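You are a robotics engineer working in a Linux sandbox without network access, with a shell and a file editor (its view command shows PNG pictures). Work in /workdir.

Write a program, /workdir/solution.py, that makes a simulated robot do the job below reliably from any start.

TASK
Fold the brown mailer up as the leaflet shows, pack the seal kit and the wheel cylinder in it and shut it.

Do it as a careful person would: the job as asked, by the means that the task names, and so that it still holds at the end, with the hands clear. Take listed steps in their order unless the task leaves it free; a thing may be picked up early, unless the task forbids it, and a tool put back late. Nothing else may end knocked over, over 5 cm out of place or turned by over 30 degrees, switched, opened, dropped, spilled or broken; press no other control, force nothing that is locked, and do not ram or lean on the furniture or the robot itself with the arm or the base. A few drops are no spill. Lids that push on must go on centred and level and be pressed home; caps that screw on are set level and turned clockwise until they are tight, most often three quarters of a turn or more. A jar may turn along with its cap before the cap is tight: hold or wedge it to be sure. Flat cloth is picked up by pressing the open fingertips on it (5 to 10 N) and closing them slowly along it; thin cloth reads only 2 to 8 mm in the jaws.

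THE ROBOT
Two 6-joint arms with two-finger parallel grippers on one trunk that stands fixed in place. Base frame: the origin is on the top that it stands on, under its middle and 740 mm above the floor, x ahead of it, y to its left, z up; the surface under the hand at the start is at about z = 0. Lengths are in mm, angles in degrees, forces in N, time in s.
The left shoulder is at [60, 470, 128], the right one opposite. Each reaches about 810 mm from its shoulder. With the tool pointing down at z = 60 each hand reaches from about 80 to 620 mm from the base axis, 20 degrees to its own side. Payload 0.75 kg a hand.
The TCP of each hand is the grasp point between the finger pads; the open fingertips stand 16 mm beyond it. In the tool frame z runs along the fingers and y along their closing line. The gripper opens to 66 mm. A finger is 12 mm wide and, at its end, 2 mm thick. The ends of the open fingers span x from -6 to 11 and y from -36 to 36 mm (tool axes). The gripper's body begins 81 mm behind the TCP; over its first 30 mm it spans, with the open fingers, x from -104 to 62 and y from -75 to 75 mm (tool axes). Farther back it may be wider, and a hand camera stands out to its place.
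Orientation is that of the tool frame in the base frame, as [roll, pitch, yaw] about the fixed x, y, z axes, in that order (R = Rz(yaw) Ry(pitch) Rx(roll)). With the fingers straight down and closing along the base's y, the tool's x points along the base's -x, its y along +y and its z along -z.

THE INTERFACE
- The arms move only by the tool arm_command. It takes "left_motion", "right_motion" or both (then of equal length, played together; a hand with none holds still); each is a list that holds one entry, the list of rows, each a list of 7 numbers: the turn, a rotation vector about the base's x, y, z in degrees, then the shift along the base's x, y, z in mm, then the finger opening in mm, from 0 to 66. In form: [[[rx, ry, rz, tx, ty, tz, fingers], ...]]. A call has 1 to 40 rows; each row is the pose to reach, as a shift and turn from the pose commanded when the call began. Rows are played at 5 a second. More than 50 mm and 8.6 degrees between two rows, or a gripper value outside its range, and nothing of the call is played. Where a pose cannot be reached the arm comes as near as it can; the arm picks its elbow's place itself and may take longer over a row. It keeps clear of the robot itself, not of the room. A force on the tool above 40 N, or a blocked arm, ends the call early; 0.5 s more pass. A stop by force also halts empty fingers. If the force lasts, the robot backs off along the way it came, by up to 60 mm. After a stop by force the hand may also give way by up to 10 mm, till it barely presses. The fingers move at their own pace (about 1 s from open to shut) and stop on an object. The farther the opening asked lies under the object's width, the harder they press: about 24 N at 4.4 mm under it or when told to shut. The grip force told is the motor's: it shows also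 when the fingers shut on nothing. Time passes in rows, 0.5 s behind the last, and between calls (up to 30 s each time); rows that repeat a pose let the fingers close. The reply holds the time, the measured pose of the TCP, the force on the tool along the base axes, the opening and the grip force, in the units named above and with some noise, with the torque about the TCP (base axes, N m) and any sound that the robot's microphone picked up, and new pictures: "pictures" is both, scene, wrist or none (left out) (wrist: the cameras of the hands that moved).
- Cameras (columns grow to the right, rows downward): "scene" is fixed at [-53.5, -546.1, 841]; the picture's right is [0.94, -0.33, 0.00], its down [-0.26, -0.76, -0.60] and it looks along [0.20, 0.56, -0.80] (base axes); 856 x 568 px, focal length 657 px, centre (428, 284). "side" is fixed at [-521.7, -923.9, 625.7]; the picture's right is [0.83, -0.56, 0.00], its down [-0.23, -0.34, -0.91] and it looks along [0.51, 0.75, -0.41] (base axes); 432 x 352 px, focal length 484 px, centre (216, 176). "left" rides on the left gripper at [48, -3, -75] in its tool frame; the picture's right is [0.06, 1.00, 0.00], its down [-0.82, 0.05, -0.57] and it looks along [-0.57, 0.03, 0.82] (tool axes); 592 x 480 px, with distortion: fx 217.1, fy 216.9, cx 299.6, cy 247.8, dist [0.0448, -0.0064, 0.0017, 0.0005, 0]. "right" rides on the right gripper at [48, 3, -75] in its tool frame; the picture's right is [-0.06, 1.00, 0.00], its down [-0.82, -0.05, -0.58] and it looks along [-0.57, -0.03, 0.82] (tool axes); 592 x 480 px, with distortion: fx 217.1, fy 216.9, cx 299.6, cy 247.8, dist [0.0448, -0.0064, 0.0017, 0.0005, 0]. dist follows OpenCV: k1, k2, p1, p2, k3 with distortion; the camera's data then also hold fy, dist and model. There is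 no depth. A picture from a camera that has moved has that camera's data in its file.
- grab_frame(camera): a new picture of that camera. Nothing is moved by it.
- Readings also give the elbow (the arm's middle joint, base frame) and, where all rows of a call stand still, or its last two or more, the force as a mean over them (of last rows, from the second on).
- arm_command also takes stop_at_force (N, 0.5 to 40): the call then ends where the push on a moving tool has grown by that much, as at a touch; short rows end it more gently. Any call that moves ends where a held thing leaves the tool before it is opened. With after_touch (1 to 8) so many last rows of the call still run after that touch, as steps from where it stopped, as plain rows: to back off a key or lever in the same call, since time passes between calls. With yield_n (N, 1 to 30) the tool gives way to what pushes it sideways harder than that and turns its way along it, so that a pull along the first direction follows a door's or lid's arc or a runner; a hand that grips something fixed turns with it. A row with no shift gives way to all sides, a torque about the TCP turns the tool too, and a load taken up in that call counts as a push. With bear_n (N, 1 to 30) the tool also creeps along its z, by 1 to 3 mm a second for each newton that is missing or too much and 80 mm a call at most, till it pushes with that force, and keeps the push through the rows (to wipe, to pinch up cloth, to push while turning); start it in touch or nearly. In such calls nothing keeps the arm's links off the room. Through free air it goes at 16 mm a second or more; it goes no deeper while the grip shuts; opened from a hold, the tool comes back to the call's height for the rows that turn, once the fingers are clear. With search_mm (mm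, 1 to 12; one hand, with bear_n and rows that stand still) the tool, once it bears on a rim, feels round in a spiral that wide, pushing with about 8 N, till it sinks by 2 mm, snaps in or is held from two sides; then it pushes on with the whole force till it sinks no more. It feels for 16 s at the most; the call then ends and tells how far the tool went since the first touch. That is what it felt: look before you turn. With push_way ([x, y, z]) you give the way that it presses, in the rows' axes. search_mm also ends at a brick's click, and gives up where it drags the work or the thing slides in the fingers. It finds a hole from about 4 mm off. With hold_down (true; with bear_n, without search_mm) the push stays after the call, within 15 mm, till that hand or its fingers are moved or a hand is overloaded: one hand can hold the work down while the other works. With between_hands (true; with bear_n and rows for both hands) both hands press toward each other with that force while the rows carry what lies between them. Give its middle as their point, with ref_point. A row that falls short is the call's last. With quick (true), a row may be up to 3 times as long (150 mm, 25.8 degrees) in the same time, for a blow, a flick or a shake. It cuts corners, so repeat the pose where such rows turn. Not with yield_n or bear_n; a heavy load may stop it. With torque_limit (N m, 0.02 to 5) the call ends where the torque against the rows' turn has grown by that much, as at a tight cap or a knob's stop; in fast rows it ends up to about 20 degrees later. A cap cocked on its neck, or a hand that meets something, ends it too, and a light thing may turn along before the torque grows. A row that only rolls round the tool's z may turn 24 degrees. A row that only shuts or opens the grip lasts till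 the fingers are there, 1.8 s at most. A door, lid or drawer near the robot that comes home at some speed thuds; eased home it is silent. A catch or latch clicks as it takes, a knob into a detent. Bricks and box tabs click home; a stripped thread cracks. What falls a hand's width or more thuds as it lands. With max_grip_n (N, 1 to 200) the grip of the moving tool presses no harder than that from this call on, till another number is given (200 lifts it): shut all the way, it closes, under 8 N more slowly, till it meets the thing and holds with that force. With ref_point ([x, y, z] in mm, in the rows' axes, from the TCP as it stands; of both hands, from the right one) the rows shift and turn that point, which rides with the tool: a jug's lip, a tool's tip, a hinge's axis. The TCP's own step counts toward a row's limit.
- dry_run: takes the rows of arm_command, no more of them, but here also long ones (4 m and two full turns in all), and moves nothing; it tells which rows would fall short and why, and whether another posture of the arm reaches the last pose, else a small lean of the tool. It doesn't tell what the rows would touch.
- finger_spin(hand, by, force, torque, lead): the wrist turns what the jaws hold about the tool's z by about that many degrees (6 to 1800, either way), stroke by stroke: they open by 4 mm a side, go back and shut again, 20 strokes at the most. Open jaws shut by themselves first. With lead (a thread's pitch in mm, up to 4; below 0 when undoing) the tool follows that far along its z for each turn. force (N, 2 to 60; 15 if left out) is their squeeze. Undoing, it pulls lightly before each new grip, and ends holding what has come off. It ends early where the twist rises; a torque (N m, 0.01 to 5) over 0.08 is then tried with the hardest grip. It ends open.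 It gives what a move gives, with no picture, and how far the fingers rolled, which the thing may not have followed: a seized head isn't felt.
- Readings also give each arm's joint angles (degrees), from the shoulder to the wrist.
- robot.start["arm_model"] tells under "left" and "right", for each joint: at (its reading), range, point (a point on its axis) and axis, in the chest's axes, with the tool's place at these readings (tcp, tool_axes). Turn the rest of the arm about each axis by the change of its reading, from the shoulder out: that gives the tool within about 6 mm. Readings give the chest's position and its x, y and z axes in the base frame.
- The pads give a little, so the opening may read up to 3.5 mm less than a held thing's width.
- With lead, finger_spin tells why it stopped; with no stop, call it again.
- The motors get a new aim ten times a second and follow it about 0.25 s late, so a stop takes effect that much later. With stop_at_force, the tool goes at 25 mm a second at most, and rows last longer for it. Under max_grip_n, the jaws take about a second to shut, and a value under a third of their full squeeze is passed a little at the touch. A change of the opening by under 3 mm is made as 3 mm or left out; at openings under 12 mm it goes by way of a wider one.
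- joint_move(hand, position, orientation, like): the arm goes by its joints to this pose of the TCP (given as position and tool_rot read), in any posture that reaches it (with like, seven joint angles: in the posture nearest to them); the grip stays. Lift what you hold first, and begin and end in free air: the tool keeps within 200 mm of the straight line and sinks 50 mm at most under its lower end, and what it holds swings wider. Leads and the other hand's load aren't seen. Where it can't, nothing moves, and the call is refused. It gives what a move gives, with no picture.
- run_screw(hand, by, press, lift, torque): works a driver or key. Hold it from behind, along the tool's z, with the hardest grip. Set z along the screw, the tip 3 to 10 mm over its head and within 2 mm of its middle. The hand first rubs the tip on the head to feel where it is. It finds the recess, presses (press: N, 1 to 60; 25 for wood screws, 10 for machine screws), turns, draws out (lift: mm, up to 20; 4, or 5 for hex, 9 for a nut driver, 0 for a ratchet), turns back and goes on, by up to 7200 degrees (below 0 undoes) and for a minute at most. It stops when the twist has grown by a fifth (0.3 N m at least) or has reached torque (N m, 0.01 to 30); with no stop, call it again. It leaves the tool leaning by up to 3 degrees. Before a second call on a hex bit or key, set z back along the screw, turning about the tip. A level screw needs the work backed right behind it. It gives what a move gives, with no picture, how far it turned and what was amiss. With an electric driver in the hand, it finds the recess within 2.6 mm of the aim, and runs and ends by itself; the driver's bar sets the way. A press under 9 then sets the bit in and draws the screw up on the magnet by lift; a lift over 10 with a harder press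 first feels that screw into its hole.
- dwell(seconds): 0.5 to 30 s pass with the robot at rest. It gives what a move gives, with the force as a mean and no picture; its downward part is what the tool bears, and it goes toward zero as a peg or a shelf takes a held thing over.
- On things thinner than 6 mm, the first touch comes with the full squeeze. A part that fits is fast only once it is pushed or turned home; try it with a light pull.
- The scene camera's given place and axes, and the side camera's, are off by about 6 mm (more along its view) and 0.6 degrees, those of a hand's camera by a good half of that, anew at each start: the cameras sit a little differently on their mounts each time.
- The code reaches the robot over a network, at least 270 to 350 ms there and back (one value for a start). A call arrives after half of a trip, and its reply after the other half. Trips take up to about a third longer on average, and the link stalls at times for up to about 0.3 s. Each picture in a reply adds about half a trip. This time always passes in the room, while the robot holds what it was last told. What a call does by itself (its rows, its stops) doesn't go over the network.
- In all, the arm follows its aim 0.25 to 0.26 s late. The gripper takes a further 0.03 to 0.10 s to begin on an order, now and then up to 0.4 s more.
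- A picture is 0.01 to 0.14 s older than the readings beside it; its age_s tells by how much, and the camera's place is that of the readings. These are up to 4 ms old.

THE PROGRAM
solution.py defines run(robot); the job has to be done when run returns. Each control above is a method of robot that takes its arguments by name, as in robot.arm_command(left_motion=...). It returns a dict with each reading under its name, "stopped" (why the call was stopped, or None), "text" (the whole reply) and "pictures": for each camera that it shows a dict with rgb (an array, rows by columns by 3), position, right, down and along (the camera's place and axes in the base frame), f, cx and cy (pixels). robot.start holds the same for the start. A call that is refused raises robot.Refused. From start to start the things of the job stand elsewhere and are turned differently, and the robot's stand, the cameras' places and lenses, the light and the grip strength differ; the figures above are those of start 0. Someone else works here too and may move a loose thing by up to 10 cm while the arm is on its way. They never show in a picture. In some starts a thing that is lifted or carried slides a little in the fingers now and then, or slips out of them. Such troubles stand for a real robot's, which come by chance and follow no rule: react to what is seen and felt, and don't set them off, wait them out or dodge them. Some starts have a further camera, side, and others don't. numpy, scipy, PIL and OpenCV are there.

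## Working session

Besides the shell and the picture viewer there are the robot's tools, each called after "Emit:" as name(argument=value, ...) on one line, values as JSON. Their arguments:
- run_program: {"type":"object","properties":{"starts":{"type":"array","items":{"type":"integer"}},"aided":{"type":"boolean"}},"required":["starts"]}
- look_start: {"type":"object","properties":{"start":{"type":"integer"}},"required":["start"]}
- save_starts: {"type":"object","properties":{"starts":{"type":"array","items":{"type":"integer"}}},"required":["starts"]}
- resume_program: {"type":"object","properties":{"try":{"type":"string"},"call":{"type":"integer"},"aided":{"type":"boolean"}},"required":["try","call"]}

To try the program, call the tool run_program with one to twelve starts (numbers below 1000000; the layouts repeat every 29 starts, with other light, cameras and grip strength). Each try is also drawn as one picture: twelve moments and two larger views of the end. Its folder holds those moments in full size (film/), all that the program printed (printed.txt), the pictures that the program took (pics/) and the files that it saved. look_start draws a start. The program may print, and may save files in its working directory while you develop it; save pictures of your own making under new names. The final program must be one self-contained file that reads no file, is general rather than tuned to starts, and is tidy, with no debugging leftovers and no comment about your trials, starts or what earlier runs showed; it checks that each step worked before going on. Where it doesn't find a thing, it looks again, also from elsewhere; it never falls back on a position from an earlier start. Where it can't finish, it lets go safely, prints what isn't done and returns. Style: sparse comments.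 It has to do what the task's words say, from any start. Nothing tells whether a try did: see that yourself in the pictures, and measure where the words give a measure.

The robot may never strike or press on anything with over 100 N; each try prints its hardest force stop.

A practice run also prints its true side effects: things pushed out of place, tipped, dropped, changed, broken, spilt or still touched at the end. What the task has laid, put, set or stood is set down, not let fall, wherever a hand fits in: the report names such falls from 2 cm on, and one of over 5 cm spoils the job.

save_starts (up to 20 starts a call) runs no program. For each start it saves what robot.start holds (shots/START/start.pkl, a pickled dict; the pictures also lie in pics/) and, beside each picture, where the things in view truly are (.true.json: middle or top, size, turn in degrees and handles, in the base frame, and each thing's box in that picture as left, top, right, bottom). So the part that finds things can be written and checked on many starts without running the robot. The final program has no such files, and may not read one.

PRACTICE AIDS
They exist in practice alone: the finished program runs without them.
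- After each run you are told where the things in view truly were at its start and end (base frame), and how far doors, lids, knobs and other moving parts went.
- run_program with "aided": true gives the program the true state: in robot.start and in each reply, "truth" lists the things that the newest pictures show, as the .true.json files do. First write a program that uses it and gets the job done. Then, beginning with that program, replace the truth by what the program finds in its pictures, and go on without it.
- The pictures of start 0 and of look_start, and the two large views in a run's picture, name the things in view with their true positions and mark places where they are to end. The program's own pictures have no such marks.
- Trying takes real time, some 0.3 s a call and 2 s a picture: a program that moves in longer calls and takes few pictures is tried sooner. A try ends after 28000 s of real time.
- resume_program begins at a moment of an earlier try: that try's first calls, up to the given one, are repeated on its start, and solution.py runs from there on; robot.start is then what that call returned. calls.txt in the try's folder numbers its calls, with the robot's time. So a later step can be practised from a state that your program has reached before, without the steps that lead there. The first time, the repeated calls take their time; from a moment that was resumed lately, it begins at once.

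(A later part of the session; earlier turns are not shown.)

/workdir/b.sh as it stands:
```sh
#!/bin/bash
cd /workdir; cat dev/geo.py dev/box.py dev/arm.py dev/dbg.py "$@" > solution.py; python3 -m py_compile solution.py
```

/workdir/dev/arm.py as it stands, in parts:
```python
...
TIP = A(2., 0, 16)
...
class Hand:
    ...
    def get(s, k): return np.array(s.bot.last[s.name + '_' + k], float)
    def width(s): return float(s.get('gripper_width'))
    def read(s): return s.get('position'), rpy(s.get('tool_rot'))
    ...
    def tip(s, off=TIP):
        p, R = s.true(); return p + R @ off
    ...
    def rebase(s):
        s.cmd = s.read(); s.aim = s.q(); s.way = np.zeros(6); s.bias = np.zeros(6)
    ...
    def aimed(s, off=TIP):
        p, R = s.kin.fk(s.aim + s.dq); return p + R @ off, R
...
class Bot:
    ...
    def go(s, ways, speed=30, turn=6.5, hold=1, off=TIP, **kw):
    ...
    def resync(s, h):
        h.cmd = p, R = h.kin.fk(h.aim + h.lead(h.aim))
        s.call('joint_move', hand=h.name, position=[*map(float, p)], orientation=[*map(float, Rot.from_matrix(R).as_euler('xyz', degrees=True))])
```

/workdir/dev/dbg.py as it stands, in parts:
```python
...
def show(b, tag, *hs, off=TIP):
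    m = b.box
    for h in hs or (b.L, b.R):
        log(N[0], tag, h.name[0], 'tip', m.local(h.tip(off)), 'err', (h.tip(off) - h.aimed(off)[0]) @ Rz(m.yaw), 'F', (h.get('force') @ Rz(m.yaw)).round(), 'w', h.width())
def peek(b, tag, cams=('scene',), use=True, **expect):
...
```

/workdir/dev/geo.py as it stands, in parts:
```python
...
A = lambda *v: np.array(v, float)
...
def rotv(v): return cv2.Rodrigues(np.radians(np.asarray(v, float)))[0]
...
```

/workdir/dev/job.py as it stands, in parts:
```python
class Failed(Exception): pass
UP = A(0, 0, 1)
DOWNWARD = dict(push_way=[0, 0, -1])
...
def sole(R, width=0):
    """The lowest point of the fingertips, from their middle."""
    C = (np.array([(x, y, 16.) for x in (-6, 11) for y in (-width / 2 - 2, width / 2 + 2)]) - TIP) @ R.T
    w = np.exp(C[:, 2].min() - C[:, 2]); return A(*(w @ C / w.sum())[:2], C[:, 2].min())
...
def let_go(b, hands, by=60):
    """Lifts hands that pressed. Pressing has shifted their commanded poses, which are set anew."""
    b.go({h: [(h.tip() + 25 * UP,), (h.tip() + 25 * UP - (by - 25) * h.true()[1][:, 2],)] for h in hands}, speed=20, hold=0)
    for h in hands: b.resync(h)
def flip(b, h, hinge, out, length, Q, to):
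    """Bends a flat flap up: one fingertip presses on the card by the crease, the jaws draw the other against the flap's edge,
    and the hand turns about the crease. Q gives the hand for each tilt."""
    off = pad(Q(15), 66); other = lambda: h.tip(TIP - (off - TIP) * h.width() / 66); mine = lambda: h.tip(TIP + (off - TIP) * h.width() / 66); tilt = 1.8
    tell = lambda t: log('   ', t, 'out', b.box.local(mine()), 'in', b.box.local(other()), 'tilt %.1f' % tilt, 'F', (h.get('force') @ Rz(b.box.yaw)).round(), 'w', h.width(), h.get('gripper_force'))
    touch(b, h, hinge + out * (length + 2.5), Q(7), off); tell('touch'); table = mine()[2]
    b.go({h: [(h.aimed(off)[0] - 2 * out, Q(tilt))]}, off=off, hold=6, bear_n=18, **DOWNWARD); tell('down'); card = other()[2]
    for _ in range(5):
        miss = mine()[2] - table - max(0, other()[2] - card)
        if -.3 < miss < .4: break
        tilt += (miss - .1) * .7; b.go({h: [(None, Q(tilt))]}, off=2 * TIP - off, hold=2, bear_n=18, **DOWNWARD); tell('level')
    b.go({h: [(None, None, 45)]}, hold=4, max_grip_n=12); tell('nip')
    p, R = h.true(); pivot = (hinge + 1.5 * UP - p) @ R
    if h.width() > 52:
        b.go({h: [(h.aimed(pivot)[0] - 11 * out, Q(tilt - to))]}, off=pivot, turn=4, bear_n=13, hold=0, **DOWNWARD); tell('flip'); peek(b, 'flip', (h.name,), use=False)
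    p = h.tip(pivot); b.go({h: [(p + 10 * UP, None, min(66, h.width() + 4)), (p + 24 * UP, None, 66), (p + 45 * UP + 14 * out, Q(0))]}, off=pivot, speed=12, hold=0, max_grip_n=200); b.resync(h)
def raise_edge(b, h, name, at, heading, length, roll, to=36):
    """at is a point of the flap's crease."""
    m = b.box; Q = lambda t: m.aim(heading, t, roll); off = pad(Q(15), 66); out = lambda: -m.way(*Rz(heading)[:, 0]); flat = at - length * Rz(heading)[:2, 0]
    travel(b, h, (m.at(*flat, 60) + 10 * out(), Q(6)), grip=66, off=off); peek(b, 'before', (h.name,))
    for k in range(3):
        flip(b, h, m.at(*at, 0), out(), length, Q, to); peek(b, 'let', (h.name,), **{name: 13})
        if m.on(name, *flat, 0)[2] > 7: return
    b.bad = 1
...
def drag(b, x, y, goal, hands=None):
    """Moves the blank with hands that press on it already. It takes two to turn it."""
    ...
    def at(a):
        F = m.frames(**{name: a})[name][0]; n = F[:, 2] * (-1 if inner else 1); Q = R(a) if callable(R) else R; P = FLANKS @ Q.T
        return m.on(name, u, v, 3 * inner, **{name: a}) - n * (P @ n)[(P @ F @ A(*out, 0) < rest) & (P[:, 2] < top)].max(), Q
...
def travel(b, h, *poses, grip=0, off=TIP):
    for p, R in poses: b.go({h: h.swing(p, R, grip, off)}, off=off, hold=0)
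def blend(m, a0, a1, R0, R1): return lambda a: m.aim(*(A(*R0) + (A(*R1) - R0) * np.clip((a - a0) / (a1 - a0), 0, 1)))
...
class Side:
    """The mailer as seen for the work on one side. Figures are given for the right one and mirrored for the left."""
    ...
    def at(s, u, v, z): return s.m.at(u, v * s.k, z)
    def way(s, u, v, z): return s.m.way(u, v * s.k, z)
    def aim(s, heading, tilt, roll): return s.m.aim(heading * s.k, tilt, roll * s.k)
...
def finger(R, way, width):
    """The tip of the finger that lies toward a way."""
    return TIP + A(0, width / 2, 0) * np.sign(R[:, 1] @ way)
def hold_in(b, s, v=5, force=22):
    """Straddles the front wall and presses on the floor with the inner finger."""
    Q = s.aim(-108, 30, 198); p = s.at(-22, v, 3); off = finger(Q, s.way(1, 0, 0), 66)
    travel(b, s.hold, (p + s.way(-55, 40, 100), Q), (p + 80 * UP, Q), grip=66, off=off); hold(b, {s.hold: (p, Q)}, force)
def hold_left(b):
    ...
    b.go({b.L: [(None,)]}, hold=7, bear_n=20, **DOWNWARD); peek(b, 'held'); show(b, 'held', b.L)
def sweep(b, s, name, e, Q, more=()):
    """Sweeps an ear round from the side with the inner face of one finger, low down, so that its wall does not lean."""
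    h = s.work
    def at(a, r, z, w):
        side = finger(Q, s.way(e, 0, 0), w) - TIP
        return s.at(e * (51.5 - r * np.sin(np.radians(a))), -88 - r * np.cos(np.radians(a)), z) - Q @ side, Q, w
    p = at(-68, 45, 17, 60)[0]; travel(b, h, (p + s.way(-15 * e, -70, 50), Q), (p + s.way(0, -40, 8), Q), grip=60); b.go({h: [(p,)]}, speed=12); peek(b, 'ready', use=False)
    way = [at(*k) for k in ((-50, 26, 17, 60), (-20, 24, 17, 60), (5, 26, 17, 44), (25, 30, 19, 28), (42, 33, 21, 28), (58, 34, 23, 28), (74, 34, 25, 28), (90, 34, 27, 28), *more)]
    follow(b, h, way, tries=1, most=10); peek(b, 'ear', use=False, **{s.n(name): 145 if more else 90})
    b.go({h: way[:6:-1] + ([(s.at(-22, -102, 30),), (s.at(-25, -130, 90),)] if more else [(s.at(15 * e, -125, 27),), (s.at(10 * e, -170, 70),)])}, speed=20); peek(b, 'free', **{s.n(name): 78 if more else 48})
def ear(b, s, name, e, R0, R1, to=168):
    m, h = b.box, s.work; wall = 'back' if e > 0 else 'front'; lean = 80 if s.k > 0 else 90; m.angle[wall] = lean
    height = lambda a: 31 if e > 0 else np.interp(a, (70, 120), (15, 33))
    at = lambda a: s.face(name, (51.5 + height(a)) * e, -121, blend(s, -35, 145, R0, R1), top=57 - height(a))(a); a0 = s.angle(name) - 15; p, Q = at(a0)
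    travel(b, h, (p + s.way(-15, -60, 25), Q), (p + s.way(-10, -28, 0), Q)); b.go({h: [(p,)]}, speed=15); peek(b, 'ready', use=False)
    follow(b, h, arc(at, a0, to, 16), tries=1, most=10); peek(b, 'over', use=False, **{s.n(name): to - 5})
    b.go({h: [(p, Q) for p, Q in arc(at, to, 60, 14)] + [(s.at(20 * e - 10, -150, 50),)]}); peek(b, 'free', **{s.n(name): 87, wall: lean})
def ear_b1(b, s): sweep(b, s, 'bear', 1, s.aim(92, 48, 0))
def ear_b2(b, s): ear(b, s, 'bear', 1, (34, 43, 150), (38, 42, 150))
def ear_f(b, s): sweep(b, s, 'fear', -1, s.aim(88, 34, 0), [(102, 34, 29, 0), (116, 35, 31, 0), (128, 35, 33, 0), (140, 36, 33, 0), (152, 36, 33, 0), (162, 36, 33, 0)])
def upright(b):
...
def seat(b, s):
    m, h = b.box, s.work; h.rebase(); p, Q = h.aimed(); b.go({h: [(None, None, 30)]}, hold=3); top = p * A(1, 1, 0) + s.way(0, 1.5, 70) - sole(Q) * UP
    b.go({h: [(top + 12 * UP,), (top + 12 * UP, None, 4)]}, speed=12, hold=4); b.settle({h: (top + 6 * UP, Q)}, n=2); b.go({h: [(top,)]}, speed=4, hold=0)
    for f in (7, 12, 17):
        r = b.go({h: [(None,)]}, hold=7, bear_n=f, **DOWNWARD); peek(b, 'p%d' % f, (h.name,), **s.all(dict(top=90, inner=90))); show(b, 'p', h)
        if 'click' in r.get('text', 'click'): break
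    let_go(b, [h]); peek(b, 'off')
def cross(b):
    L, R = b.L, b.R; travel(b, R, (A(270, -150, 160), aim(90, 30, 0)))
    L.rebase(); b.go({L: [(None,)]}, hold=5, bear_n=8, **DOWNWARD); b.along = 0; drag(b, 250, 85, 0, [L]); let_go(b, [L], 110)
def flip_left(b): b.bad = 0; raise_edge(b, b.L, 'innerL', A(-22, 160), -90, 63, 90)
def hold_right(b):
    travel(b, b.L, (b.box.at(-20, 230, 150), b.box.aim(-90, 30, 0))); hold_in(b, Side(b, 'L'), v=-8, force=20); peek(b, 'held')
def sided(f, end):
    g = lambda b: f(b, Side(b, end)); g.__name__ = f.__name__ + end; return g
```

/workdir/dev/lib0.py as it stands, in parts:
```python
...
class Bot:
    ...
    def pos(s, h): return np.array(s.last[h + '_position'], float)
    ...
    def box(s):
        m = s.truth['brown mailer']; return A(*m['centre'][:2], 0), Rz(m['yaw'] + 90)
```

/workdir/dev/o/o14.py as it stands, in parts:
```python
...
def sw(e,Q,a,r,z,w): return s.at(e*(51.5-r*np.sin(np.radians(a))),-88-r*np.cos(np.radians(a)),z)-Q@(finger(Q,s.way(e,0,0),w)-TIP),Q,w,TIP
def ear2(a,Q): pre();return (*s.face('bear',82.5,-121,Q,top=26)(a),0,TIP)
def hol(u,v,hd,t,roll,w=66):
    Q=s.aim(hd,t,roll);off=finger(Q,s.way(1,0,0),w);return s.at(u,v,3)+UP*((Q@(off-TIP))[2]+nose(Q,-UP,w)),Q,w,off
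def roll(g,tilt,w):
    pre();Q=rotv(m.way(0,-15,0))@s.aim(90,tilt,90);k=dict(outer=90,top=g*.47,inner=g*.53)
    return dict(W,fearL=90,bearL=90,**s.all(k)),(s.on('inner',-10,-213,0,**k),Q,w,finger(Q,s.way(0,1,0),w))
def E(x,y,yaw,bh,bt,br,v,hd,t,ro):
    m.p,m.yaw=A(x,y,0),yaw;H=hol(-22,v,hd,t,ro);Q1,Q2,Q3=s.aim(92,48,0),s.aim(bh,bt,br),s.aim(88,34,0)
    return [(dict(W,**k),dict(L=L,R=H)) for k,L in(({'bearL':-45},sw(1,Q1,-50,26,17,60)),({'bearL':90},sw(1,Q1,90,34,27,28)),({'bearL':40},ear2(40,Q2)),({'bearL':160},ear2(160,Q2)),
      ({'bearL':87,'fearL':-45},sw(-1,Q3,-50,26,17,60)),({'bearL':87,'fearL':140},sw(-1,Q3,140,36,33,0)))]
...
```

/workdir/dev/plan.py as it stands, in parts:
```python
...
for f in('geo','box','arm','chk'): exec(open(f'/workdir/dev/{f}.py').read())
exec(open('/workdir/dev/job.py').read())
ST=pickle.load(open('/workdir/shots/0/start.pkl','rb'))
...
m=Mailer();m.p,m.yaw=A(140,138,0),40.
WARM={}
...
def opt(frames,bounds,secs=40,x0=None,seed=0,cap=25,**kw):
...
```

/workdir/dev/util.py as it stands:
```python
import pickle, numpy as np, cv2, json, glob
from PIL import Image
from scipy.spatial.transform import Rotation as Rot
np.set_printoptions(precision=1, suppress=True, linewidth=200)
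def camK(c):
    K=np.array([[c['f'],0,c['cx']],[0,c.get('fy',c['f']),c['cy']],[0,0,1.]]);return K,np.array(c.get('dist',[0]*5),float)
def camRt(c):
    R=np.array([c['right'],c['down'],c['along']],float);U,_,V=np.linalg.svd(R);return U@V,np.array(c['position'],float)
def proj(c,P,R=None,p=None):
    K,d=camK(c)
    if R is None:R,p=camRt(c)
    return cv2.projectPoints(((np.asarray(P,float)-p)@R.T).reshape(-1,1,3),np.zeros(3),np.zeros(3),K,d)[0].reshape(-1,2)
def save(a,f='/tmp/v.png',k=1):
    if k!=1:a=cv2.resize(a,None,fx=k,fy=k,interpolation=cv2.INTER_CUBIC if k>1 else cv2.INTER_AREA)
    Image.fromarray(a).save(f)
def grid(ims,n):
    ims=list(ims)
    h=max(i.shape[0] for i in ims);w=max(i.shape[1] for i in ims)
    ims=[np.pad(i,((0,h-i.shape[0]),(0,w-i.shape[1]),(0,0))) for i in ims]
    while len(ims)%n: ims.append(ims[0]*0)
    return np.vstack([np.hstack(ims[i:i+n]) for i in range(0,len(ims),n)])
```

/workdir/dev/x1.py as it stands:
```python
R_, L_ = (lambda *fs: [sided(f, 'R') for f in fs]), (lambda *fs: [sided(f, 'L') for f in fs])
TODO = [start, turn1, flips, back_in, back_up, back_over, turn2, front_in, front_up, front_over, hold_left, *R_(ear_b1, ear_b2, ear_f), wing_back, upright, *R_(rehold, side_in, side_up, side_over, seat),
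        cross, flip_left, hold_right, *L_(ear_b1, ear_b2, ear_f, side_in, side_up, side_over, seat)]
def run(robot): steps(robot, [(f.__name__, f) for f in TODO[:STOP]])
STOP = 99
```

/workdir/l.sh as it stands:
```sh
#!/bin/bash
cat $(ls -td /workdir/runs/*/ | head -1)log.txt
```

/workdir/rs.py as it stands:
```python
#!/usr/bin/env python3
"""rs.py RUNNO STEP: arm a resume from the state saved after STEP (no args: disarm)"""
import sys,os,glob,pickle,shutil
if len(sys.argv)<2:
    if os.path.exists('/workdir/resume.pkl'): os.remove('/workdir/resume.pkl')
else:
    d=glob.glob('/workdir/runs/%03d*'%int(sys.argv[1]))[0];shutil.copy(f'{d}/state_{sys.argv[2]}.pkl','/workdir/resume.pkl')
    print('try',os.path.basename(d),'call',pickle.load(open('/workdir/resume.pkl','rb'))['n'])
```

```bash
cd /workdir; python3 - <<'E'
s=open('/workdir/dev/job.py').read()
s=s.replace('''    Q = s.aim(-108, 30, 198); p = s.at(-22, v, 3); off = finger(Q, s.way(1, 0, 0), 66)
    travel(b, s.hold, (p + s.way(-55, 40, 100), Q), (p + 80 * UP, Q), grip=66, off=off)''','''    Q = s.aim(-108, 30, 198) if s.k > 0 else s.aim(-85, 25, -78); p = s.at(-22, v, 3); w = 66 * (s.k > 0); off = finger(Q, s.way(1, 0, 0), w)
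    travel(b, s.hold, (p + s.way(-55, 40, 100), Q), (p + 80 * UP, Q), grip=w, off=off)''') if 0 else s.replace("Q = s.aim(-108, 30, 198); p = s.at(-22, v, 3)","Q = s.aim(-108, 30, 198) if s.k > 0 else s.aim(-85, 25, -78); p = s.at(-22, v, 3)")
s=s.replace('''    def at(a, r, z, w):
        side = finger''','''    def at(a, r, z, w):
        Q = stance(a); side = finger''').replace("def sweep(b, s, name, e, Q, more=()):","def sweep(b, s, name, e, stance, more=()):").replace("p = at(-68, 45, 17, 60)[0]; travel","p, Q, _ = at(-68, 45, 17, 60); travel")
s=s.replace("sweep(b, s, 'bear', 1, s.aim(92, 48, 0))","sweep(b, s, 'bear', 1, lambda a: s.aim(85, 53, 0))")
s=s.replace("ear(b, s, 'bear', 1, (34, 43, 150), (38, 42, 150))","ear(b, s, 'bear', 1, *(((34, 43, 150), (38, 42, 150)) if s.k > 0 else ((24, 34, 150), (24, 34, 150))))")
s=s.replace("sweep(b, s, 'fear', -1, s.aim(88, 34, 0),","sweep(b, s, 'fear', -1, lambda a: s.aim(*((np.interp(a, (95, 150), (78, 96)), np.interp(a, (95, 150), (40, 32))) if s.k > 0 else (np.interp(a, (95, 150), (66, 96)), np.interp(a, (95, 150), (28, 24)))), 0),")
i=s.index('def cross(b)');j=s.index('def sided')
s=s[:i]+'''def cross(b):
    L, R = b.L, b.R; travel(b, R, (A(270, -150, 160), aim(90, 30, 0)))
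    L.rebase(); b.go({L: [(None,)]}, hold=5, bear_n=8, **DOWNWARD); b.along = 0; drag(b, 260, 55, 0, [L]); let_go(b, [L], 110)
def flip_left(b): b.bad = 0; raise_edge(b, b.L, 'innerL', A(-16, 160), -90, 63, -90)
def hold_right(b):
    travel(b, b.L, (b.box.at(-20, 230, 150), b.box.aim(-90, 30, 0))); hold_in(b, Side(b, 'L'), v=42, force=20); peek(b, 'held')
'''+s[j:]
open('/workdir/dev/job.py','w').write(s)
E
./b.sh dev/job.py dev/x1.py; Q=1 OWN=1 ./mock.py 0 | cut -c1-200 | sed -n '/moved/,$p'
```

```text
moved [ 49.  35. 107.] [ 28.  52. -53.] 
before [   8.   55. -140.] [ 28.  52. -53.] 
flip [ -13.   82. -113.] [ 28.  52. -53.] lbox:-2(rail/front)
let [   3.   54. -133.] [ 28.  52. -53.] 
held [ 34.  66. -81.] [ 12.  35. -97.] rway:8(tip/outerR) rbox:-14(finger/topR)
ready [  97.   43. -138.] [ 12.  35. -97.] lbox:6(cam/innerL) rbox:-14(finger/topR)
ear [ 108.   38. -142.] [ 12.  35. -97.] rbox:-14(finger/topR)
free [  82.   49. -129.] [ 12.  35. -97.] rbox:-14(finger/topR)
ready [-47.  22. -76.] [ 12.  35. -97.] lwp:10(/) rbox:-14(finger/topR)
over [-45.  30. -70.] [ 12.  35. -97.] hh:-15(rail/rail) rbox:-14(finger/topR)
free [-45.  28. -72.] [ 12.  35. -97.] hh:-15(rail/rail) rbox:-14(finger/topR)
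ready [ 12.  14. -13.] [ 12.  35. -97.] lwp:4(/) rbox:-14(finger/topR)
ear [ 30.  36. -61.] [ 12.  35. -97.] hh:6(block/rail) lwp:5(/) lbox:-8(finger/front) rbox:-14(finger/topR)
free [ 16.  33. -24.] [ 12.  35. -97.] hh:-6(block/rail) lwp:9(/) rbox:-14(finger/topR)
up [47. 42. 15.] [ 12.  35. -97.] rbox:-14(finger/topR)
free [ 55.  51. -16.] [ 12.  35. -97.] rbox:-14(finger/topR)
push [  -8.   54. -116.] [ 12.  35. -97.] lway:6(tip/innerL) lbox:1(finger/innerL) rbox:-14(finger/topR)
roll50 [  -7.   51. -114.] [ 12.  35. -97.] hh:18(finger/rail) rbox:-14(finger/topR)
roll75 [  -7.   45. -113.] [ 12.  35. -97.] hh:0(finger/rail) rbox:-14(finger/topR)
roll100 [  -9.   41. -111.] [ 12.  35. -97.] hh:-10(finger/rail) rbox:-14(finger/topR)
roll120 [ -10.   37. -109.] [ 12.  35. -97.] hh:-9(rail/rail) rbox:-14(finger/topR)
roll135 [ -11.   38. -107.] [ 12.  35. -97.] hh:-12(rail/rail) rbox:-14(finger/topR)
roll148 [ -13.   39. -106.] [ 12.  35. -97.] hh:-13(rail/rail) rbox:-14(finger/topR)
roll158 [ -14.   41. -105.] [ 12.  35. -97.] hh:-10(rail/rail) lbox:0(finger/front) rbox:-14(finger/topR)
pinch [ -14.   43. -104.] [ 12.  35. -97.] hh:-8(rail/rail) lbox:-6(finger/innerL) rbox:-14(finger/topR)
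p7 [ -12.   52. -108.] [ 12.  35. -97.] hh:-9(rail/rail) rbox:-14(finger/topR)
p12 [ -12.   52. -108.] [ 12.  35. -97.] rbox:-14(finger/topR)
p17 [ -12.   52. -108.] [ 12.  35. -97.] rbox:-14(finger/topR)
off [ -10.   65. -110.] [ 12.  35. -97.] hh:22(rail/rail) rbox:-14(finger/topR)
mock ok
left [  15.  -30.  105.  -50.   14. -144.] [ 67.  23. 151. 108.  86. 119.] maxstep [ 5.  7.  5. 11.  7. 11.]
right [  45.   -8.   31.  -15.   35. -105.] [ 74.  46. 121.  43.  94.  20.] maxstep [ 3.  5. 11.  4.  5.  6.]
```

```bash
cd /workdir; python3 - <<'E'
s=open('dev/o/o14.py').read()
s=s[:s.index('def E(')]+'''def hol(u,v,hd,t,roll,w):
    Q=s.aim(hd,t,roll);return s.at(u,v,3)-sole(Q,w),Q,w,TIP
m.p,m.yaw=A(260,55,0),0.
def H(u,v,hd,t,ro,bh,bt,br):
    h=hol(u,v,hd,t,ro,WID);Q2=s.aim(bh,bt,br);Q3=s.aim(95,28,0)
    return [(dict(W,**k),dict(L=L,R=h)) for k,L in(({'bearL':40},ear2(40,Q2)),({'bearL':160},ear2(160,Q2)),({'bearL':87,'fearL':160},sw(-1,Q3,160,36,33,0)))]+[(a,dict(L=L,R=h)) for a,L in(roll(115,12,58),roll(150,8,38))]
def F(h0,t0,r0,h1,t1,r1,w):
    P=lambda a,*v:np.interp(a,(90,150),v)
    return [(dict(W,bearL=87,fearL=a),dict(L=sw(-1,s.aim(P(a,h0,h1),P(a,t0,t1),P(a,r0,r1)),a,r,z,k))) for a,r,z,k in((-50,26,17,60),(25,30,19,w),(90,34,27,w),(116,35,31,0),(150,36,33,0))]
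if sys.argv[1]=='h':
    for WID,x0 in((0,[-15,40,-90,25,180,24,34,150]),(66,[-22,35,-100,15,190,24,34,150]),(0,[-15,40,-90,25,90,24,34,150])):
        x=opt(H,dict(u=(-30,20),v=(30,48),hd=(-180,0),t=(0,44),ro=(-200,200),bh=(15,45),bt=(30,44),br=(135,170)),45,skip=('base','bearL','fearL','innerL'),x0=x0);print(WID,WARM[0,'R'][3:].round(),WARM[0,'L'][3:].round())
else:
    for sd in(0,1):
        x=opt(F,dict(h0=(60,110),t0=(15,56),r0=(-25,25),h1=(80,115),t1=(15,50),r1=(-25,25),w=(27,29)),60,skip=('base','fearL'),x0=[86,50,0,96,40,0,28],seed=sd);print([WARM[k,'L'][3:].round() for k in range(5)])
'''
open('dev/o/o16.py','w').write(s)
E
export OMP_NUM_THREADS=1; python3 dev/o/o16.py h > /tmp/a.txt & python3 dev/o/o16.py f > /tmp/b.txt; wait; cat /tmp/a.txt /tmp/b.txt
```

```text
-2 u=-18 v=43 hd=-69 t=20 ro=163 bh=33 bt=36 br=137 | 0Rfbox:5(finger/front) 1Rfbox:5(finger/front) 2Rfbox:5(finger/front) 3Rfbox:5(finger/front) 4Rfbox:5(finger/front) 2Lfbox:6(finger/front)
-3 u=-4 v=37 hd=-38 t=20 ro=92 bh=32 bt=44 br=150 | 0Rfbox:4(finger/front) 1Rfbox:4(finger/front) 2Rfbox:4(finger/front) 3Rfbox:4(finger/front) 4Rfbox:4(finger/front) 2Lfbox:6(finger/front)
0 [-17.  44. 138.] [-99.  20. -28.]
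4 u=-29 v=48 hd=-139 t=11 ro=196 bh=27 bt=35 br=147 | 2Lfbox:6(finger/front) 2Lbox:12(rail/wingL) 1hh:14(rail/rail) 0Lwp:14(/) 1Lbox:14(rail/front) 3hh:15(rail/cam)
2 u=-29 v=48 hd=-32 t=39 ro=112 bh=27 bt=43 br=163 | 2Lfbox:6(finger/front) 1Lbox:7(rail/front) 2Lbox:12(rail/wingL) 1hh:12(rail/cam) 0Rfbox:12(finger/front) 1Rfbox:12(finger/front)
66 [ -52.   35. -162.] [-90.  24. -46.]
1 u=-30 v=44 hd=-54 t=24 ro=133 bh=25 bt=30 br=135 | 2Lfbox:6(finger/front) 0Rfbox:8(finger/front) 1Rfbox:8(finger/front) 2Rfbox:8(finger/front) 3Rfbox:8(finger/front) 4Rfbox:8(finger/front)
-3 u=-4 v=38 hd=-38 t=19 ro=92 bh=32 bt=44 br=150 | 0Rfbox:5(finger/innerR) 1Rfbox:5(finger/innerR) 2Rfbox:5(finger/innerR) 3Rfbox:5(finger/innerR) 4Rfbox:5(finger/innerR) 0Rbox:6(rail/lid)
0 [-15.  45. 136.] [-99.  20. -28.]
6 h0=78 t0=46 r0=-9 h1=80 t1=15 r1=24 w=27 | 3Lbox:10(rail/wingL) 4Lfbox:10(finger/front) 3Lwp:11(/) 1Lbox:14(cam/innerL) 2Lwp:15(/) 4Lbox:16(rail/wingL)
6 h0=80 t0=46 r0=-10 h1=80 t1=15 r1=24 w=28 | 3Lbox:9(rail/wingL) 4Lfbox:10(finger/front) 3Lwp:12(/) 1Lbox:14(cam/innerL) 4Lbox:15(rail/lid) 2Lbox:16(rail/wingL)
[array([ 121.,   26., -136.]), array([ 112.,   27., -130.]), array([ 105.,   25., -121.]), array([ 43.,  20., -67.]), array([  7.,  40., -46.])]
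6 h0=69 t0=51 r0=-14 h1=90 t1=50 r1=-7 w=28 | 4Lfbox:9(finger/front) 4Lbox:11(rail/wingL) 3Lbox:14(rail/wingL) 2Lbox:16(cam/innerL) 0Lfbox:17(finger/outerL) 0Lbox:17(rail/innerL)
6 h0=69 t0=51 r0=-15 h1=89 t1=50 r1=-9 w=28 | 4Lfbox:9(finger/front) 4Lbox:10(rail/wingL) 3Lbox:15(rail/wingL) 0Lfbox:17(finger/outerL) 2Lbox:17(cam/innerL) 2Lwp:17(/)
[array([ 158.,   30., -154.]), array([ 148.,   29., -148.]), array([ 143.,   25., -143.]), array([ 126.,   25., -133.]), array([ 106.,   30., -126.])]
```

```bash
cd /workdir; python3 - <<'E'
s=open('/workdir/dev/job.py').read()
s=s.replace("s.aim(-85, 25, -78); p = s.at(-22, v, 3)","s.aim(-136, 12, 198); p = s.at(-22 if s.k > 0 else -28, v, 3)").replace("v=42, force=20","v=47, force=20").replace("((24, 34, 150), (24, 34, 150))","((26, 35, 147), (26, 35, 147))")
i=s.index("sweep(b, s, 'fear', -1, lambda");j=s.index(" [(102, 34, 29, 0)")
s=s[:i]+"sweep(b, s, 'fear', -1, blend(s, 90, 150, (78, 50, -8), (91, 48, -8)),"+s[j:]
s=s.replace("A(-16, 160), -90, 63, -90","A(-10, 160), -90, 63, -90")
open('/workdir/dev/job.py','w').write(s)
E
./b.sh dev/job.py dev/x1.py; Q=1 OWN=1 ./mock.py 0 | cut -c1-200 | sed -n '/moved/,$p'
```

```text
moved [ 49.  35. 107.] [ 28.  52. -53.] 
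before [   9.   55. -141.] [ 28.  52. -53.] 
flip [ -13.   82. -113.] [ 28.  52. -53.] lbox:0(cam/wingL)
let [   3.   55. -134.] [ 28.  52. -53.] 
held [ 34.  66. -81.] [ 15.  56. 129.] rway:7(rail/tuck)
ready [  97.   43. -138.] [ 15.  56. 129.] lbox:6(cam/innerL)
ear [ 108.   38. -142.] [ 15.  56. 129.] 
free [  82.   49. -129.] [ 15.  56. 129.] 
ready [-51.  20. -71.] [ 15.  56. 129.] lwp:8(/)
over [-47.  29. -66.] [ 15.  56. 129.] hh:17(rail/cam) lwp:11(/)
free [-48.  26. -69.] [ 15.  56. 129.] hh:16(rail/cam)
ready [ 137.   31. -150.] [ 15.  56. 129.] lway:10(tip/innerL)
ear [  98.   31. -120.] [ 15.  56. 129.] lbox:-10(finger/front)
free [  84.   31. -100.] [ 15.  56. 129.] 
up [47. 42. 15.] [ 15.  56. 129.] 
free [ 55.  51. -16.] [ 15.  56. 129.] 
push [  -8.   54. -116.] [ 15.  56. 129.] lway:7(tip/innerL) lbox:1(finger/innerL)
roll50 [  -7.   51. -114.] [ 15.  56. 129.] 
roll75 [  -7.   45. -113.] [ 15.  56. 129.] 
roll100 [  -9.   41. -111.] [ 15.  56. 129.] hh:24(finger/cam)
roll120 [ -10.   37. -109.] [ 15.  56. 129.] hh:20(rail/cam)
roll135 [ -11.   38. -107.] [ 15.  56. 129.] hh:19(rail/cam)
roll148 [ -13.   39. -106.] [ 15.  56. 129.] hh:20(rail/cam)
roll158 [ -14.   41. -105.] [ 15.  56. 129.] hh:19(rail/cam) lbox:0(finger/front)
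pinch [ -14.   43. -104.] [ 15.  56. 129.] hh:24(rail/cam) lbox:-6(finger/innerL)
p7 [ -12.   52. -108.] [ 15.  56. 129.] hh:23(rail/cam)
p12 [ -12.   52. -108.] [ 15.  56. 129.] 
p17 [ -12.   52. -108.] [ 15.  56. 129.] 
off [ -10.   65. -110.] [ 15.  56. 129.] 
mock ok
left [  15.  -30.  105.  -53.   18. -150.] [ 67.  23. 163. 137.  86. 119.] maxstep [ 7.  8.  5. 19.  6. 16.]
right [  45.   -8.   31.  -15.   35. -105.] [ 74.  46. 118.  43.  94. 136.] maxstep [ 2.  5. 11.  4.  5.  6.]
```

Emit:
resume_program(try="065_start0", call=272, aided=true)

```text
start 0: the program ran to its end; ended at 601 s after 75 calls; force stops 1, the hardest at 52 N; side effects: parcel front is still touched; picture: runs/067_start0/film.png
truly, at the start (base frame, mm): brown mailer middle [159.0, 145.0, 2.0], turned -79.0 degrees; seal kit middle [77.0, -302.0, 20.0], turned 164.0 degrees; brown mailer inside top [163.0, 146.0, 3.0], turned -79.0 degrees; wheel cylinder middle [104.0, -210.0, 25.0], turned 164.0 degrees; brown mailer right lid wing middle [341.0, 77.0, 2.0], turned to 0.0 degrees (shut 90.0, open 0.0); brown mailer right back ear middle [260.0, 55.0, 2.0], turned to 0.0 degrees (shut 90.0, open 0.0); brown mailer lid middle [322.0, 176.0, 2.0], turned to -0.0 degrees (shut 90.0, open 0.0); brown mailer tuck flap middle [399.0, 191.0, 2.0], turned to -0.0 degrees (shut 90.0, open 0.0); brown mailer back wall middle [241.0, 161.0, 2.0], turned to -0.0 degrees (shut 90.0, open 0.0); blue shorts middle [345.0, -374.0, 33.0], its own corners (two of the hem, then the upper outer ends) [[337.0, -426.0, 1.0], [454.0, -421.0, 1.0], [468.0, -313.0, 3.0], [319.0, -286.0, 3.0]], the middle of its top edge [424.0, -358.0, 1.0], 18% lying open; box leaflet middle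 [577.0, 127.0, 133.0], turned -96.0 degrees; brown mailer right outer wall middle [182.0, 26.0, 2.0], turned to -0.0 degrees (shut 90.0, open 0.0); brown mailer right wall top middle [188.0, -9.0, 2.0], turned to -0.0 degrees (shut 90.0, open 0.0); brown mailer right inner wall middle [195.0, -43.0, 2.0], turned to -0.0 degrees (shut 90.0, open 0.0); brown mailer left lid wing middle [303.0, 275.0, 2.0], turned to 0.0 degrees (shut 90.0, open 0.0); brown mailer left back ear middle [220.0, 266.0, 2.0], turned to 0.0 degrees (shut 90.0, open 0.0)
truly, at the end (base frame, mm): brown mailer middle [282.0, 45.0, 2.0], turned -90.0 degrees; seal kit middle [77.0, -302.0, 20.0], turned 164.0 degrees; brown mailer inside top [286.0, 45.0, 3.0], turned -90.0 degrees; wheel cylinder middle [104.0, -210.0, 25.0], turned 164.0 degrees; brown mailer right front ear middle [253.0, -41.0, 33.0], turned to 87.2 degrees (shut 90.0, open 0.0); brown mailer right inner wall middle [282.0, -52.0, 64.0], turned to 63.6 degrees (shut 90.0, open 0.0); brown mailer right wall top middle [282.0, -84.0, 55.0], turned to 55.1 degrees (shut 90.0, open 0.0); brown mailer right outer wall middle [282.0, -64.0, 27.0], turned to 50.1 degrees (shut 90.0, open 0.0); brown mailer front wall middle [230.0, 45.0, 34.0], turned to 88.9 degrees (shut 90.0, open 0.0); brown mailer right back ear middle [312.0, -41.0, 34.0], turned to 86.4 degrees (shut 90.0, open 0.0); brown mailer right lid wing middle [346.0, -56.0, 115.0], turned to -2.5 degrees (shut 90.0, open 0.0); brown mailer left lid wing middle [345.0, 146.0, 115.0], turned to 0.1 degrees (shut 90.0, open 0.0); brown mailer left inner wall middle [282.0, 236.0, 9.0], turned to 13.1 degrees (shut 90.0, open 0.0); brown mailer back wall middle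 [335.0, 45.0, 34.0], turned to 87.4 degrees (shut 90.0, open 0.0); brown mailer lid middle [345.0, 45.0, 116.0], turned to -7.1 degrees (shut 90.0, open 0.0); brown mailer left front ear middle [218.0, 149.0, 32.0], turned to -31.5 degrees (shut 90.0, open 0.0)
truly, parts that move: brown mailer right lid wing turns from 90 (shut) to 0 (open) degrees: 0 at the start, -21.7 to 15.4 on the way, -2.5 at the end; brown mailer right back ear turns from 90 (shut) to 0 (open) degrees: 0 at the start, 0 to 90.1 on the way, 86.4 at the end; brown mailer lid turns from 90 (shut) to 0 (open) degrees: -0 at the start, -37.9 to -0 on the way, -7.1 at the end; brown mailer tuck flap turns from 90 (shut) to 0 (open) degrees: -0 at the start, -0 to 15.2 on the way, 15.1 at the end; brown mailer back wall turns from 90 (shut) to 0 (open) degrees: -0 at the start, -0 to 92.7 on the way, 87.4 at the end; brown mailer right outer wall turns from 90 (shut) to 0 (open) degrees: -0 at the start, -0 to 90.4 on the way, 50.1 at the end; brown mailer right wall top turns from 90 (shut) to 0 (open) degrees: -0 at the start, -0 to 98.7 on the way, 55.1 at the end; brown mailer right inner wall turns from 90 (shut) to 0 (open) degrees: -0 at the start, -0 to 110 on the way, 63.6 at the end
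```

```bash
cd /workdir; cat > a.sh <<'E'
#!/bin/bash
# short form of the newest log: events, and the angles that changed
./l.sh | grep -E " t [0-9]|==|>>|FAIL|${1:-zzzz}" | python3 -c "
import sys,re
A={};P=None
for l in sys.stdin:
    l=l.rstrip();k=re.match(r'(\d+ \S+) t [\d.]+ (\(.*?\)|None) ?(.*)',l)
    if not k: print(l.replace('; the commanded pose is now the measured one','').replace('(the readings are from after the stop)','')[:150]);continue
    n=dict(x.split('=') for x in k[3].split());p=re.findall(r'-?\d+(?=\.0)|\d+(?=\)$)',k[2]);p=','.join(p[:2]+p[3:])
    print(k[1],'('+p+')' if p!=P else '',' '.join(a+'='+v for a,v in n.items() if abs(int(v)-A.get(a,0))>1));P=p
    A.update({a:int(v) for a,v in n.items() if abs(int(v)-A.get(a,0))>1})
"
E
./a.sh
```

```text
== side_overR
277 push (304,148,-2,0) front=91 back=91 lid=-5 fearL=-32 fearR=88 bearR=89 wingR=-3 outerR=76 topR=9 innerR=27
279 roll50  fearR=90 outerR=90 topR=12 innerR=31
281 roll75  topR=34 innerR=38
283 roll100  topR=58 innerR=40
285 roll120  topR=79 innerR=38
287 roll135  topR=98 innerR=40
289 roll148  innerR=49
290 >> stopped in row 2 (right hand): the held thing left the tool
292 roll158 (304,148,-1,0) innerR=56
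294 pinch (305,146,-1,0) topR=70 innerR=110
== seatR
301 p7  
303 p12  
305 p17 (305,147,-1,0) 
308 off  
== cross
312 moved (276,52,1,0) back=89 lid=-7 fearR=88 topR=53 innerR=63
314 moved (264,52,1,0) 
== flip_left
319 before (263,53,1,0) bearL=-35 bearR=87 outerR=50
326 flip (260,38,0,0) 
329 let (261,31,0,0) 
337 flip (260,17,-2,0) innerL=36
340 let (260,15,-2,0) innerL=13
== hold_right
344 >> stopped in row 5 (right hand): the force on the tool passed its limit at 52 N 
FAILED stop
347 failed (283,46,-1,2) front=89 back=87 topR=55
```

```bash
cd /workdir; ./l.sh | sed -n '/roll158/,/== cross/p' | cut -c1-200 | grep -v " t "; ./l.sh | sed -n '/== flip_left/,/== hold_right/p' | cut -c1-170| grep -v " t "; ./v.py w=400 n=4 pinch_right p7 p17 308_off
```

```text
    on inner [ -10.4 -207.8   -0.5] tip [-10.2 -74.5  21.2] w 30.5 F [ 2.  5. -3.] 2.5
    on inner [ -10.3 -204.     0.2] tip [-10.2 -84.9  24.5] w 8.6 F [-0.  3. -7.] 23.9
== seatR
301 p r tip [ -8.9 -83.2  70.6] err [ 1.3  0.2 -1.6] F [-2. -3.  8.] w 4.1
303 p r tip [ -8.8 -82.9  70.6] err [ 1.4  0.5 -1.7] F [ 1. 11. 16.] w 4.1
305 p r tip [ -8.3 -82.8  70.9] err [ 1.9  1.5 -1.3] F [ 0.  8. 22.] w 4.6
== cross
== flip_left
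  touch l z 0.7 give 0.32 pen 4.2 F [-1.   3.2 24.8]
    touch out [-10.6 225.1   0.9] in [-10.5 159.7   8.6] tilt 1.8 F [-1.  3. 25.] w 65.9 0.0
    down out [-10.3 225.1   0.7] in [ -9.6 159.2   3.1] tilt 1.8 F [-13.  18.  24.] w 65.9 0.2
    nip out [ -6.7 214.1   1. ] in [ -6.9 161.7   3.1] tilt 1.8 F [-5.  9. 13.] w 52.4 11.0
    flip out [ -4.6 191.1  28.3] in [ -4.3 157.    5.5] tilt 1.8 F [-4. 16. 21.] w 41.0 0.1
  touch l z 0.7 give 0.34 pen 4.2 F [-0.9  1.6 23.2]
    touch out [ -9.3 225.    0.9] in [ -9.3 159.6   9.2] tilt 1.8 F [-1.  2. 23.] w 65.9 0.9
    down out [ -8.9 224.7   1. ] in [ -7.8 158.9   3.4] tilt 1.8 F [-13.  20.  24.] w 65.9 1.0
    nip out [ -5.9 216.9   0.8] in [ -5.3 160.2   2.9] tilt 1.8 F [-6. 12. 18.] w 56.7 9.9
    flip out [ -3.6 197.6  40.6] in [ -2.2 150.6   9.5] tilt 1.8 F [-6. 19. 24.] w 56.4 11.4
== hold_right
```

View /tmp/v.png

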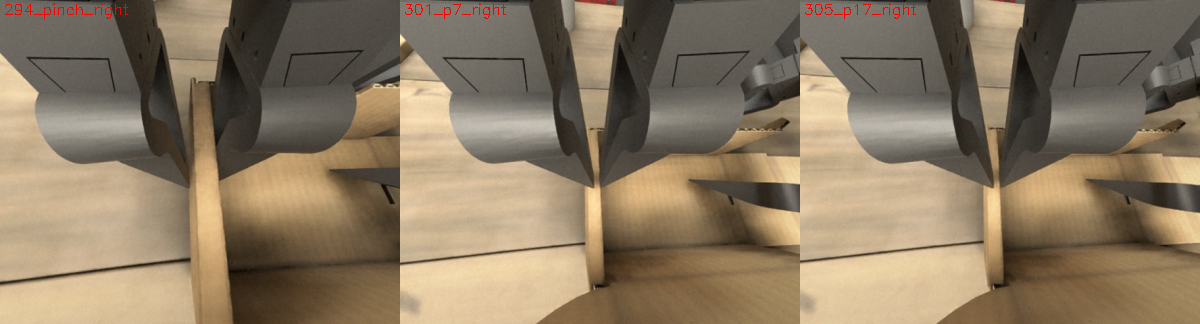

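```bash
cd /workdir; cat > dev/tab.py <<'E'
import pickle,glob,sys,numpy as np
S=np.sin;C=np.cos
for pat in sys.argv[1:]:
  for f in sorted(glob.glob('/workdir/runs/'+pat+'.pkl')):
    if 'state' in f: continue
    r,l=pickle.load(open(f,'rb'));T={t['name']:t.get('now') for t in r['truth']}
    for s in('right','left'):
        a=[T.get('brown mailer %s %s'%(s,k)) for k in('outer wall','wall top','inner wall')]
        if None in a or a[2]<45: continue
        c=np.radians(np.cumsum(a));L=np.array([65,6.8,65.4]);print(f[14:17],f[25:-4],a,'tab v %.2f z %.2f'%(88.2+L@C(c),1.5+L@S(c)),'w',l[s+'_gripper_width'])
E
python3 dev/tab.py '065*/29[7-9]*' '065*/30*' '066*/*' '067*/29[2-9]*' '067*/30*' '067*/312*'
```

```text
065 297_roll158_right [90.4, 98.8, 52.7] tab v 50.23 z 7.72 w 31.6
065 299_pinch_scene [89.9, 69.6, 108.5] tab v 79.66 z 3.52 w 10.8
065 300_pinch_right [89.9, 69.6, 108.7] tab v 79.89 z 3.51 w 10.8
065 301_pinch_left [89.9, 69.5, 108.9] tab v 80.01 z 3.52 w 10.8
065 303_rock_right [90.0, 60.2, 115.5] tab v 77.40 z 4.66 w 12.7
065 305_rock_right [90.4, 74.5, 105.7] tab v 81.87 z 2.87 w 8.4
065 307_open_scene [89.7, 75.8, 103.4] tab v 80.70 z 2.81 w 34.3
065 308_open_right [89.7, 75.9, 103.3] tab v 80.70 z 2.80 w 34.3
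066 311_off_scene [89.7, 76.2, 103.0] tab v 80.69 z 2.77 w 34.3
066 312_off_right [89.7, 76.3, 102.9] tab v 80.69 z 2.76 w 34.3
066 318_p6_right [90.4, 92.9, 86.4] tab v 80.62 z 0.71 w 0.0
066 320_p12_right [90.4, 94.0, 85.7] tab v 81.08 z 0.58 w 0.0
066 322_p18_right [89.6, 94.7, 84.6] tab v 80.62 z 0.60 w 0.0
066 324_p24_right [89.6, 94.8, 84.6] tab v 80.73 z 0.59 w 0.0
066 327_off_scene [89.6, 94.7, 84.6] tab v 80.62 z 0.60 w 0.0
066 328_off_right [89.6, 94.7, 84.6] tab v 80.62 z 0.60 w 0.0
066 329_off_left [89.6, 94.7, 84.6] tab v 80.62 z 0.60 w 0.0
067 292_roll158_right [90.3, 98.7, 56.3] tab v 53.81 z 6.02 w 30.5
067 294_pinch_right [90.0, 70.2, 109.9] tab v 81.92 z 3.40 w 8.6
067 301_p7_right [90.4, 68.7, 110.0] tab v 80.37 z 3.53 w 4.1
067 303_p12_right [90.4, 68.7, 110.0] tab v 80.37 z 3.53 w 4.1
067 305_p17_right [90.4, 68.7, 110.0] tab v 80.37 z 3.53 w 4.6
067 308_off_scene [89.9, 69.3, 109.3] tab v 80.24 z 3.54 w 3.5
```

```bash
cd /workdir
python3 - <<'E'
s=open('/workdir/dev/job.py').read()
s=s.replace("    m, h = b.box, s.work; h.rebase(); p, Q = h.aimed(); b.go({h: [(None, None, 30)]}, hold=3);","""    m, h = b.box, s.work; h.rebase(); p, Q = h.aimed()
    for t in (-5, -9):
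        b.go({h: [(None, rotv(s.way(t * s.k, 0, 0)) @ Q)]}, hold=3, turn=3); peek(b, 'rock', (h.name,)); show(b, 'rock', h)
    b.go({h: [(None, Q)]}, hold=3, turn=3); peek(b, 'back', (h.name,))
    b.go({h: [(None,)]}, hold=7, bear_n=22, **DOWNWARD); peek(b, 'bear', (h.name,)); show(b, 'bear', h)
    b.go({h: [(None,)]}, hold=7, max_grip_n=9); peek(b, 'light', (h.name,)); show(b, 'light', h)
    b.go({h: [(None,)]}, hold=7, bear_n=22, **DOWNWARD); peek(b, 'bear', (h.name,)); show(b, 'bear', h)
    b.go({h: [(h.tip() + 12 * UP, None, 30)]}, hold=3, max_grip_n=200); b.resync(h); peek(b, 'open', (h.name,));""")
s=s.replace("drag(b, 260, 55, 0, [L])","drag(b, 260, 72, 0, [L])").replace("if h.width() > 52:","if h.width() > 54.5:")
open('/workdir/dev/job.py','w').write(s)
E
sed -i 's/STOP = 99/STOP = 21/' dev/x1.py; ./b.sh dev/job.py dev/x1.py; ./rs.py 67 side_overR; Q=1 OWN=1 ./mock.py 0 | cut -c1-200
```

```text
try 067_start0 call 294
rock [49. 42. 90.] [ -15.   78. -101.] rbox:-6(finger/outerR)
rock [49. 42. 90.] [ -16.   86. -103.] rbox:-6(finger/topR)
back [49. 42. 90.] [ -14.   69. -100.] rbox:-4(finger/outerR)
bear [49. 42. 90.] [ -14.   69. -100.] rbox:-4(finger/outerR)
light [49. 42. 90.] [ -14.   69. -100.] rbox:-4(finger/outerR)
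bear [49. 42. 90.] [ -14.   69. -100.] rbox:-4(finger/outerR)
open [49. 42. 90.] [ -13.   74. -101.] 
p7 [49. 42. 90.] [ -13.   76. -102.] 
p12 [49. 42. 90.] [ -13.   76. -102.] 
p17 [49. 42. 90.] [ -13.   76. -102.] 
off [49. 42. 90.] [ -13.   86. -103.] 
mock ok
right [  71.   40.   39.  -16.   69. -103.] [  73.   53.   57.  -13.   86. -100.] maxstep [1. 5. 7. 1. 6. 1.]
```

Emit:
resume_program(try="067_start0", call=294, aided=true)

```text
start 0: the program ran to its end; ended at 511 s after 16 calls; force stops 1, the hardest at 40 N; side effects: none; picture: runs/068_start0/film.png
truly, at the start (base frame, mm): brown mailer middle [159.0, 145.0, 2.0], turned -79.0 degrees; seal kit middle [77.0, -302.0, 20.0], turned 164.0 degrees; brown mailer inside top [163.0, 146.0, 3.0], turned -79.0 degrees; wheel cylinder middle [104.0, -210.0, 25.0], turned 164.0 degrees; brown mailer right lid wing middle [341.0, 77.0, 2.0], turned to 0.0 degrees (shut 90.0, open 0.0); brown mailer right back ear middle [260.0, 55.0, 2.0], turned to 0.0 degrees (shut 90.0, open 0.0); brown mailer lid middle [322.0, 176.0, 2.0], turned to -0.0 degrees (shut 90.0, open 0.0); brown mailer tuck flap middle [399.0, 191.0, 2.0], turned to -0.0 degrees (shut 90.0, open 0.0); brown mailer back wall middle [241.0, 161.0, 2.0], turned to -0.0 degrees (shut 90.0, open 0.0); blue shorts middle [345.0, -374.0, 33.0], its own corners (two of the hem, then the upper outer ends) [[337.0, -426.0, 1.0], [454.0, -421.0, 1.0], [468.0, -313.0, 3.0], [319.0, -286.0, 3.0]], the middle of its top edge [424.0, -358.0, 1.0], 18% lying open; box leaflet middle [577.0, 127.0, 133.0], turned -96.0 degrees; brown mailer right outer wall middle [182.0, 26.0, 2.0], turned to -0.0 degrees (shut 90.0,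 open 0.0); brown mailer right wall top middle [188.0, -9.0, 2.0], turned to -0.0 degrees (shut 90.0, open 0.0); brown mailer right inner wall middle [195.0, -43.0, 2.0], turned to -0.0 degrees (shut 90.0, open 0.0); brown mailer left lid wing middle [303.0, 275.0, 2.0], turned to 0.0 degrees (shut 90.0, open 0.0); brown mailer left back ear middle [220.0, 266.0, 2.0], turned to 0.0 degrees (shut 90.0, open 0.0)
truly, at the end (base frame, mm): brown mailer middle [307.0, 155.0, 2.0], turned -93.0 degrees; seal kit middle [77.0, -302.0, 20.0], turned 164.0 degrees; brown mailer inside top [311.0, 155.0, 3.0], turned -93.0 degrees; wheel cylinder middle [104.0, -210.0, 25.0], turned 164.0 degrees; brown mailer right outer wall middle [303.0, 67.0, 34.0], turned to 89.6 degrees (shut 90.0, open 0.0); brown mailer right inner wall middle [303.0, 74.0, 36.0], turned to 96.5 degrees (shut 90.0, open 0.0); brown mailer right front ear middle [273.0, 72.0, 33.0], turned to 89.4 degrees (shut 90.0, open 0.0); brown mailer front wall middle [254.0, 158.0, 34.0], turned to 88.6 degrees (shut 90.0, open 0.0); brown mailer right back ear middle [331.0, 69.0, 32.0], turned to 89.5 degrees (shut 90.0, open 0.0); brown mailer right wall top middle [303.0, 70.0, 67.0], turned to 82.8 degrees (shut 90.0, open 0.0); brown mailer left front ear middle [247.0, 262.0, 32.0], turned to -31.6 degrees (shut 90.0, open 0.0); brown mailer left outer wall middle [312.0, 276.0, 2.0], turned to 0.0 degrees (shut 90.0, open 0.0); brown mailer back wall middle [358.0, 153.0, 34.0], turned to 90.4 degrees (shut 90.0, open 0.0); brown mailer right lid wing middle [359.0, 52.0, 116.0], turned to -2.6 degrees (shut 90.0, open 0.0); brown mailer left wall top middle [314.0, 312.0, 2.0], turned to 0.3 degrees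 (shut 90.0, open 0.0); brown mailer lid middle [363.0, 153.0, 116.0], turned to -6.3 degrees (shut 90.0, open 0.0)
truly, parts that move: brown mailer right lid wing turns from 90 (shut) to 0 (open) degrees: 0 at the start, -2.7 to 0 on the way, -2.6 at the end; brown mailer right back ear turns from 90 (shut) to 0 (open) degrees: 0 at the start, 0 to 90 on the way, 89.5 at the end; brown mailer lid turns from 90 (shut) to 0 (open) degrees: -0 at the start, -6.3 to -0 on the way, -6.3 at the end; brown mailer tuck flap turns from 90 (shut) to 0 (open) degrees: -0 at the start, -0 to -0 on the way, -0 at the end; brown mailer back wall turns from 90 (shut) to 0 (open) degrees: -0 at the start, -0 to 91.1 on the way, 90.4 at the end; brown mailer right outer wall turns from 90 (shut) to 0 (open) degrees: -0 at the start, -0 to 90.4 on the way, 89.6 at the end; brown mailer right wall top turns from 90 (shut) to 0 (open) degrees: -0 at the start, -0 to 98.7 on the way, 82.8 at the end; brown mailer right inner wall turns from 90 (shut) to 0 (open) degrees: -0 at the start, -0 to 110.8 on the way, 96.5 at the end
```

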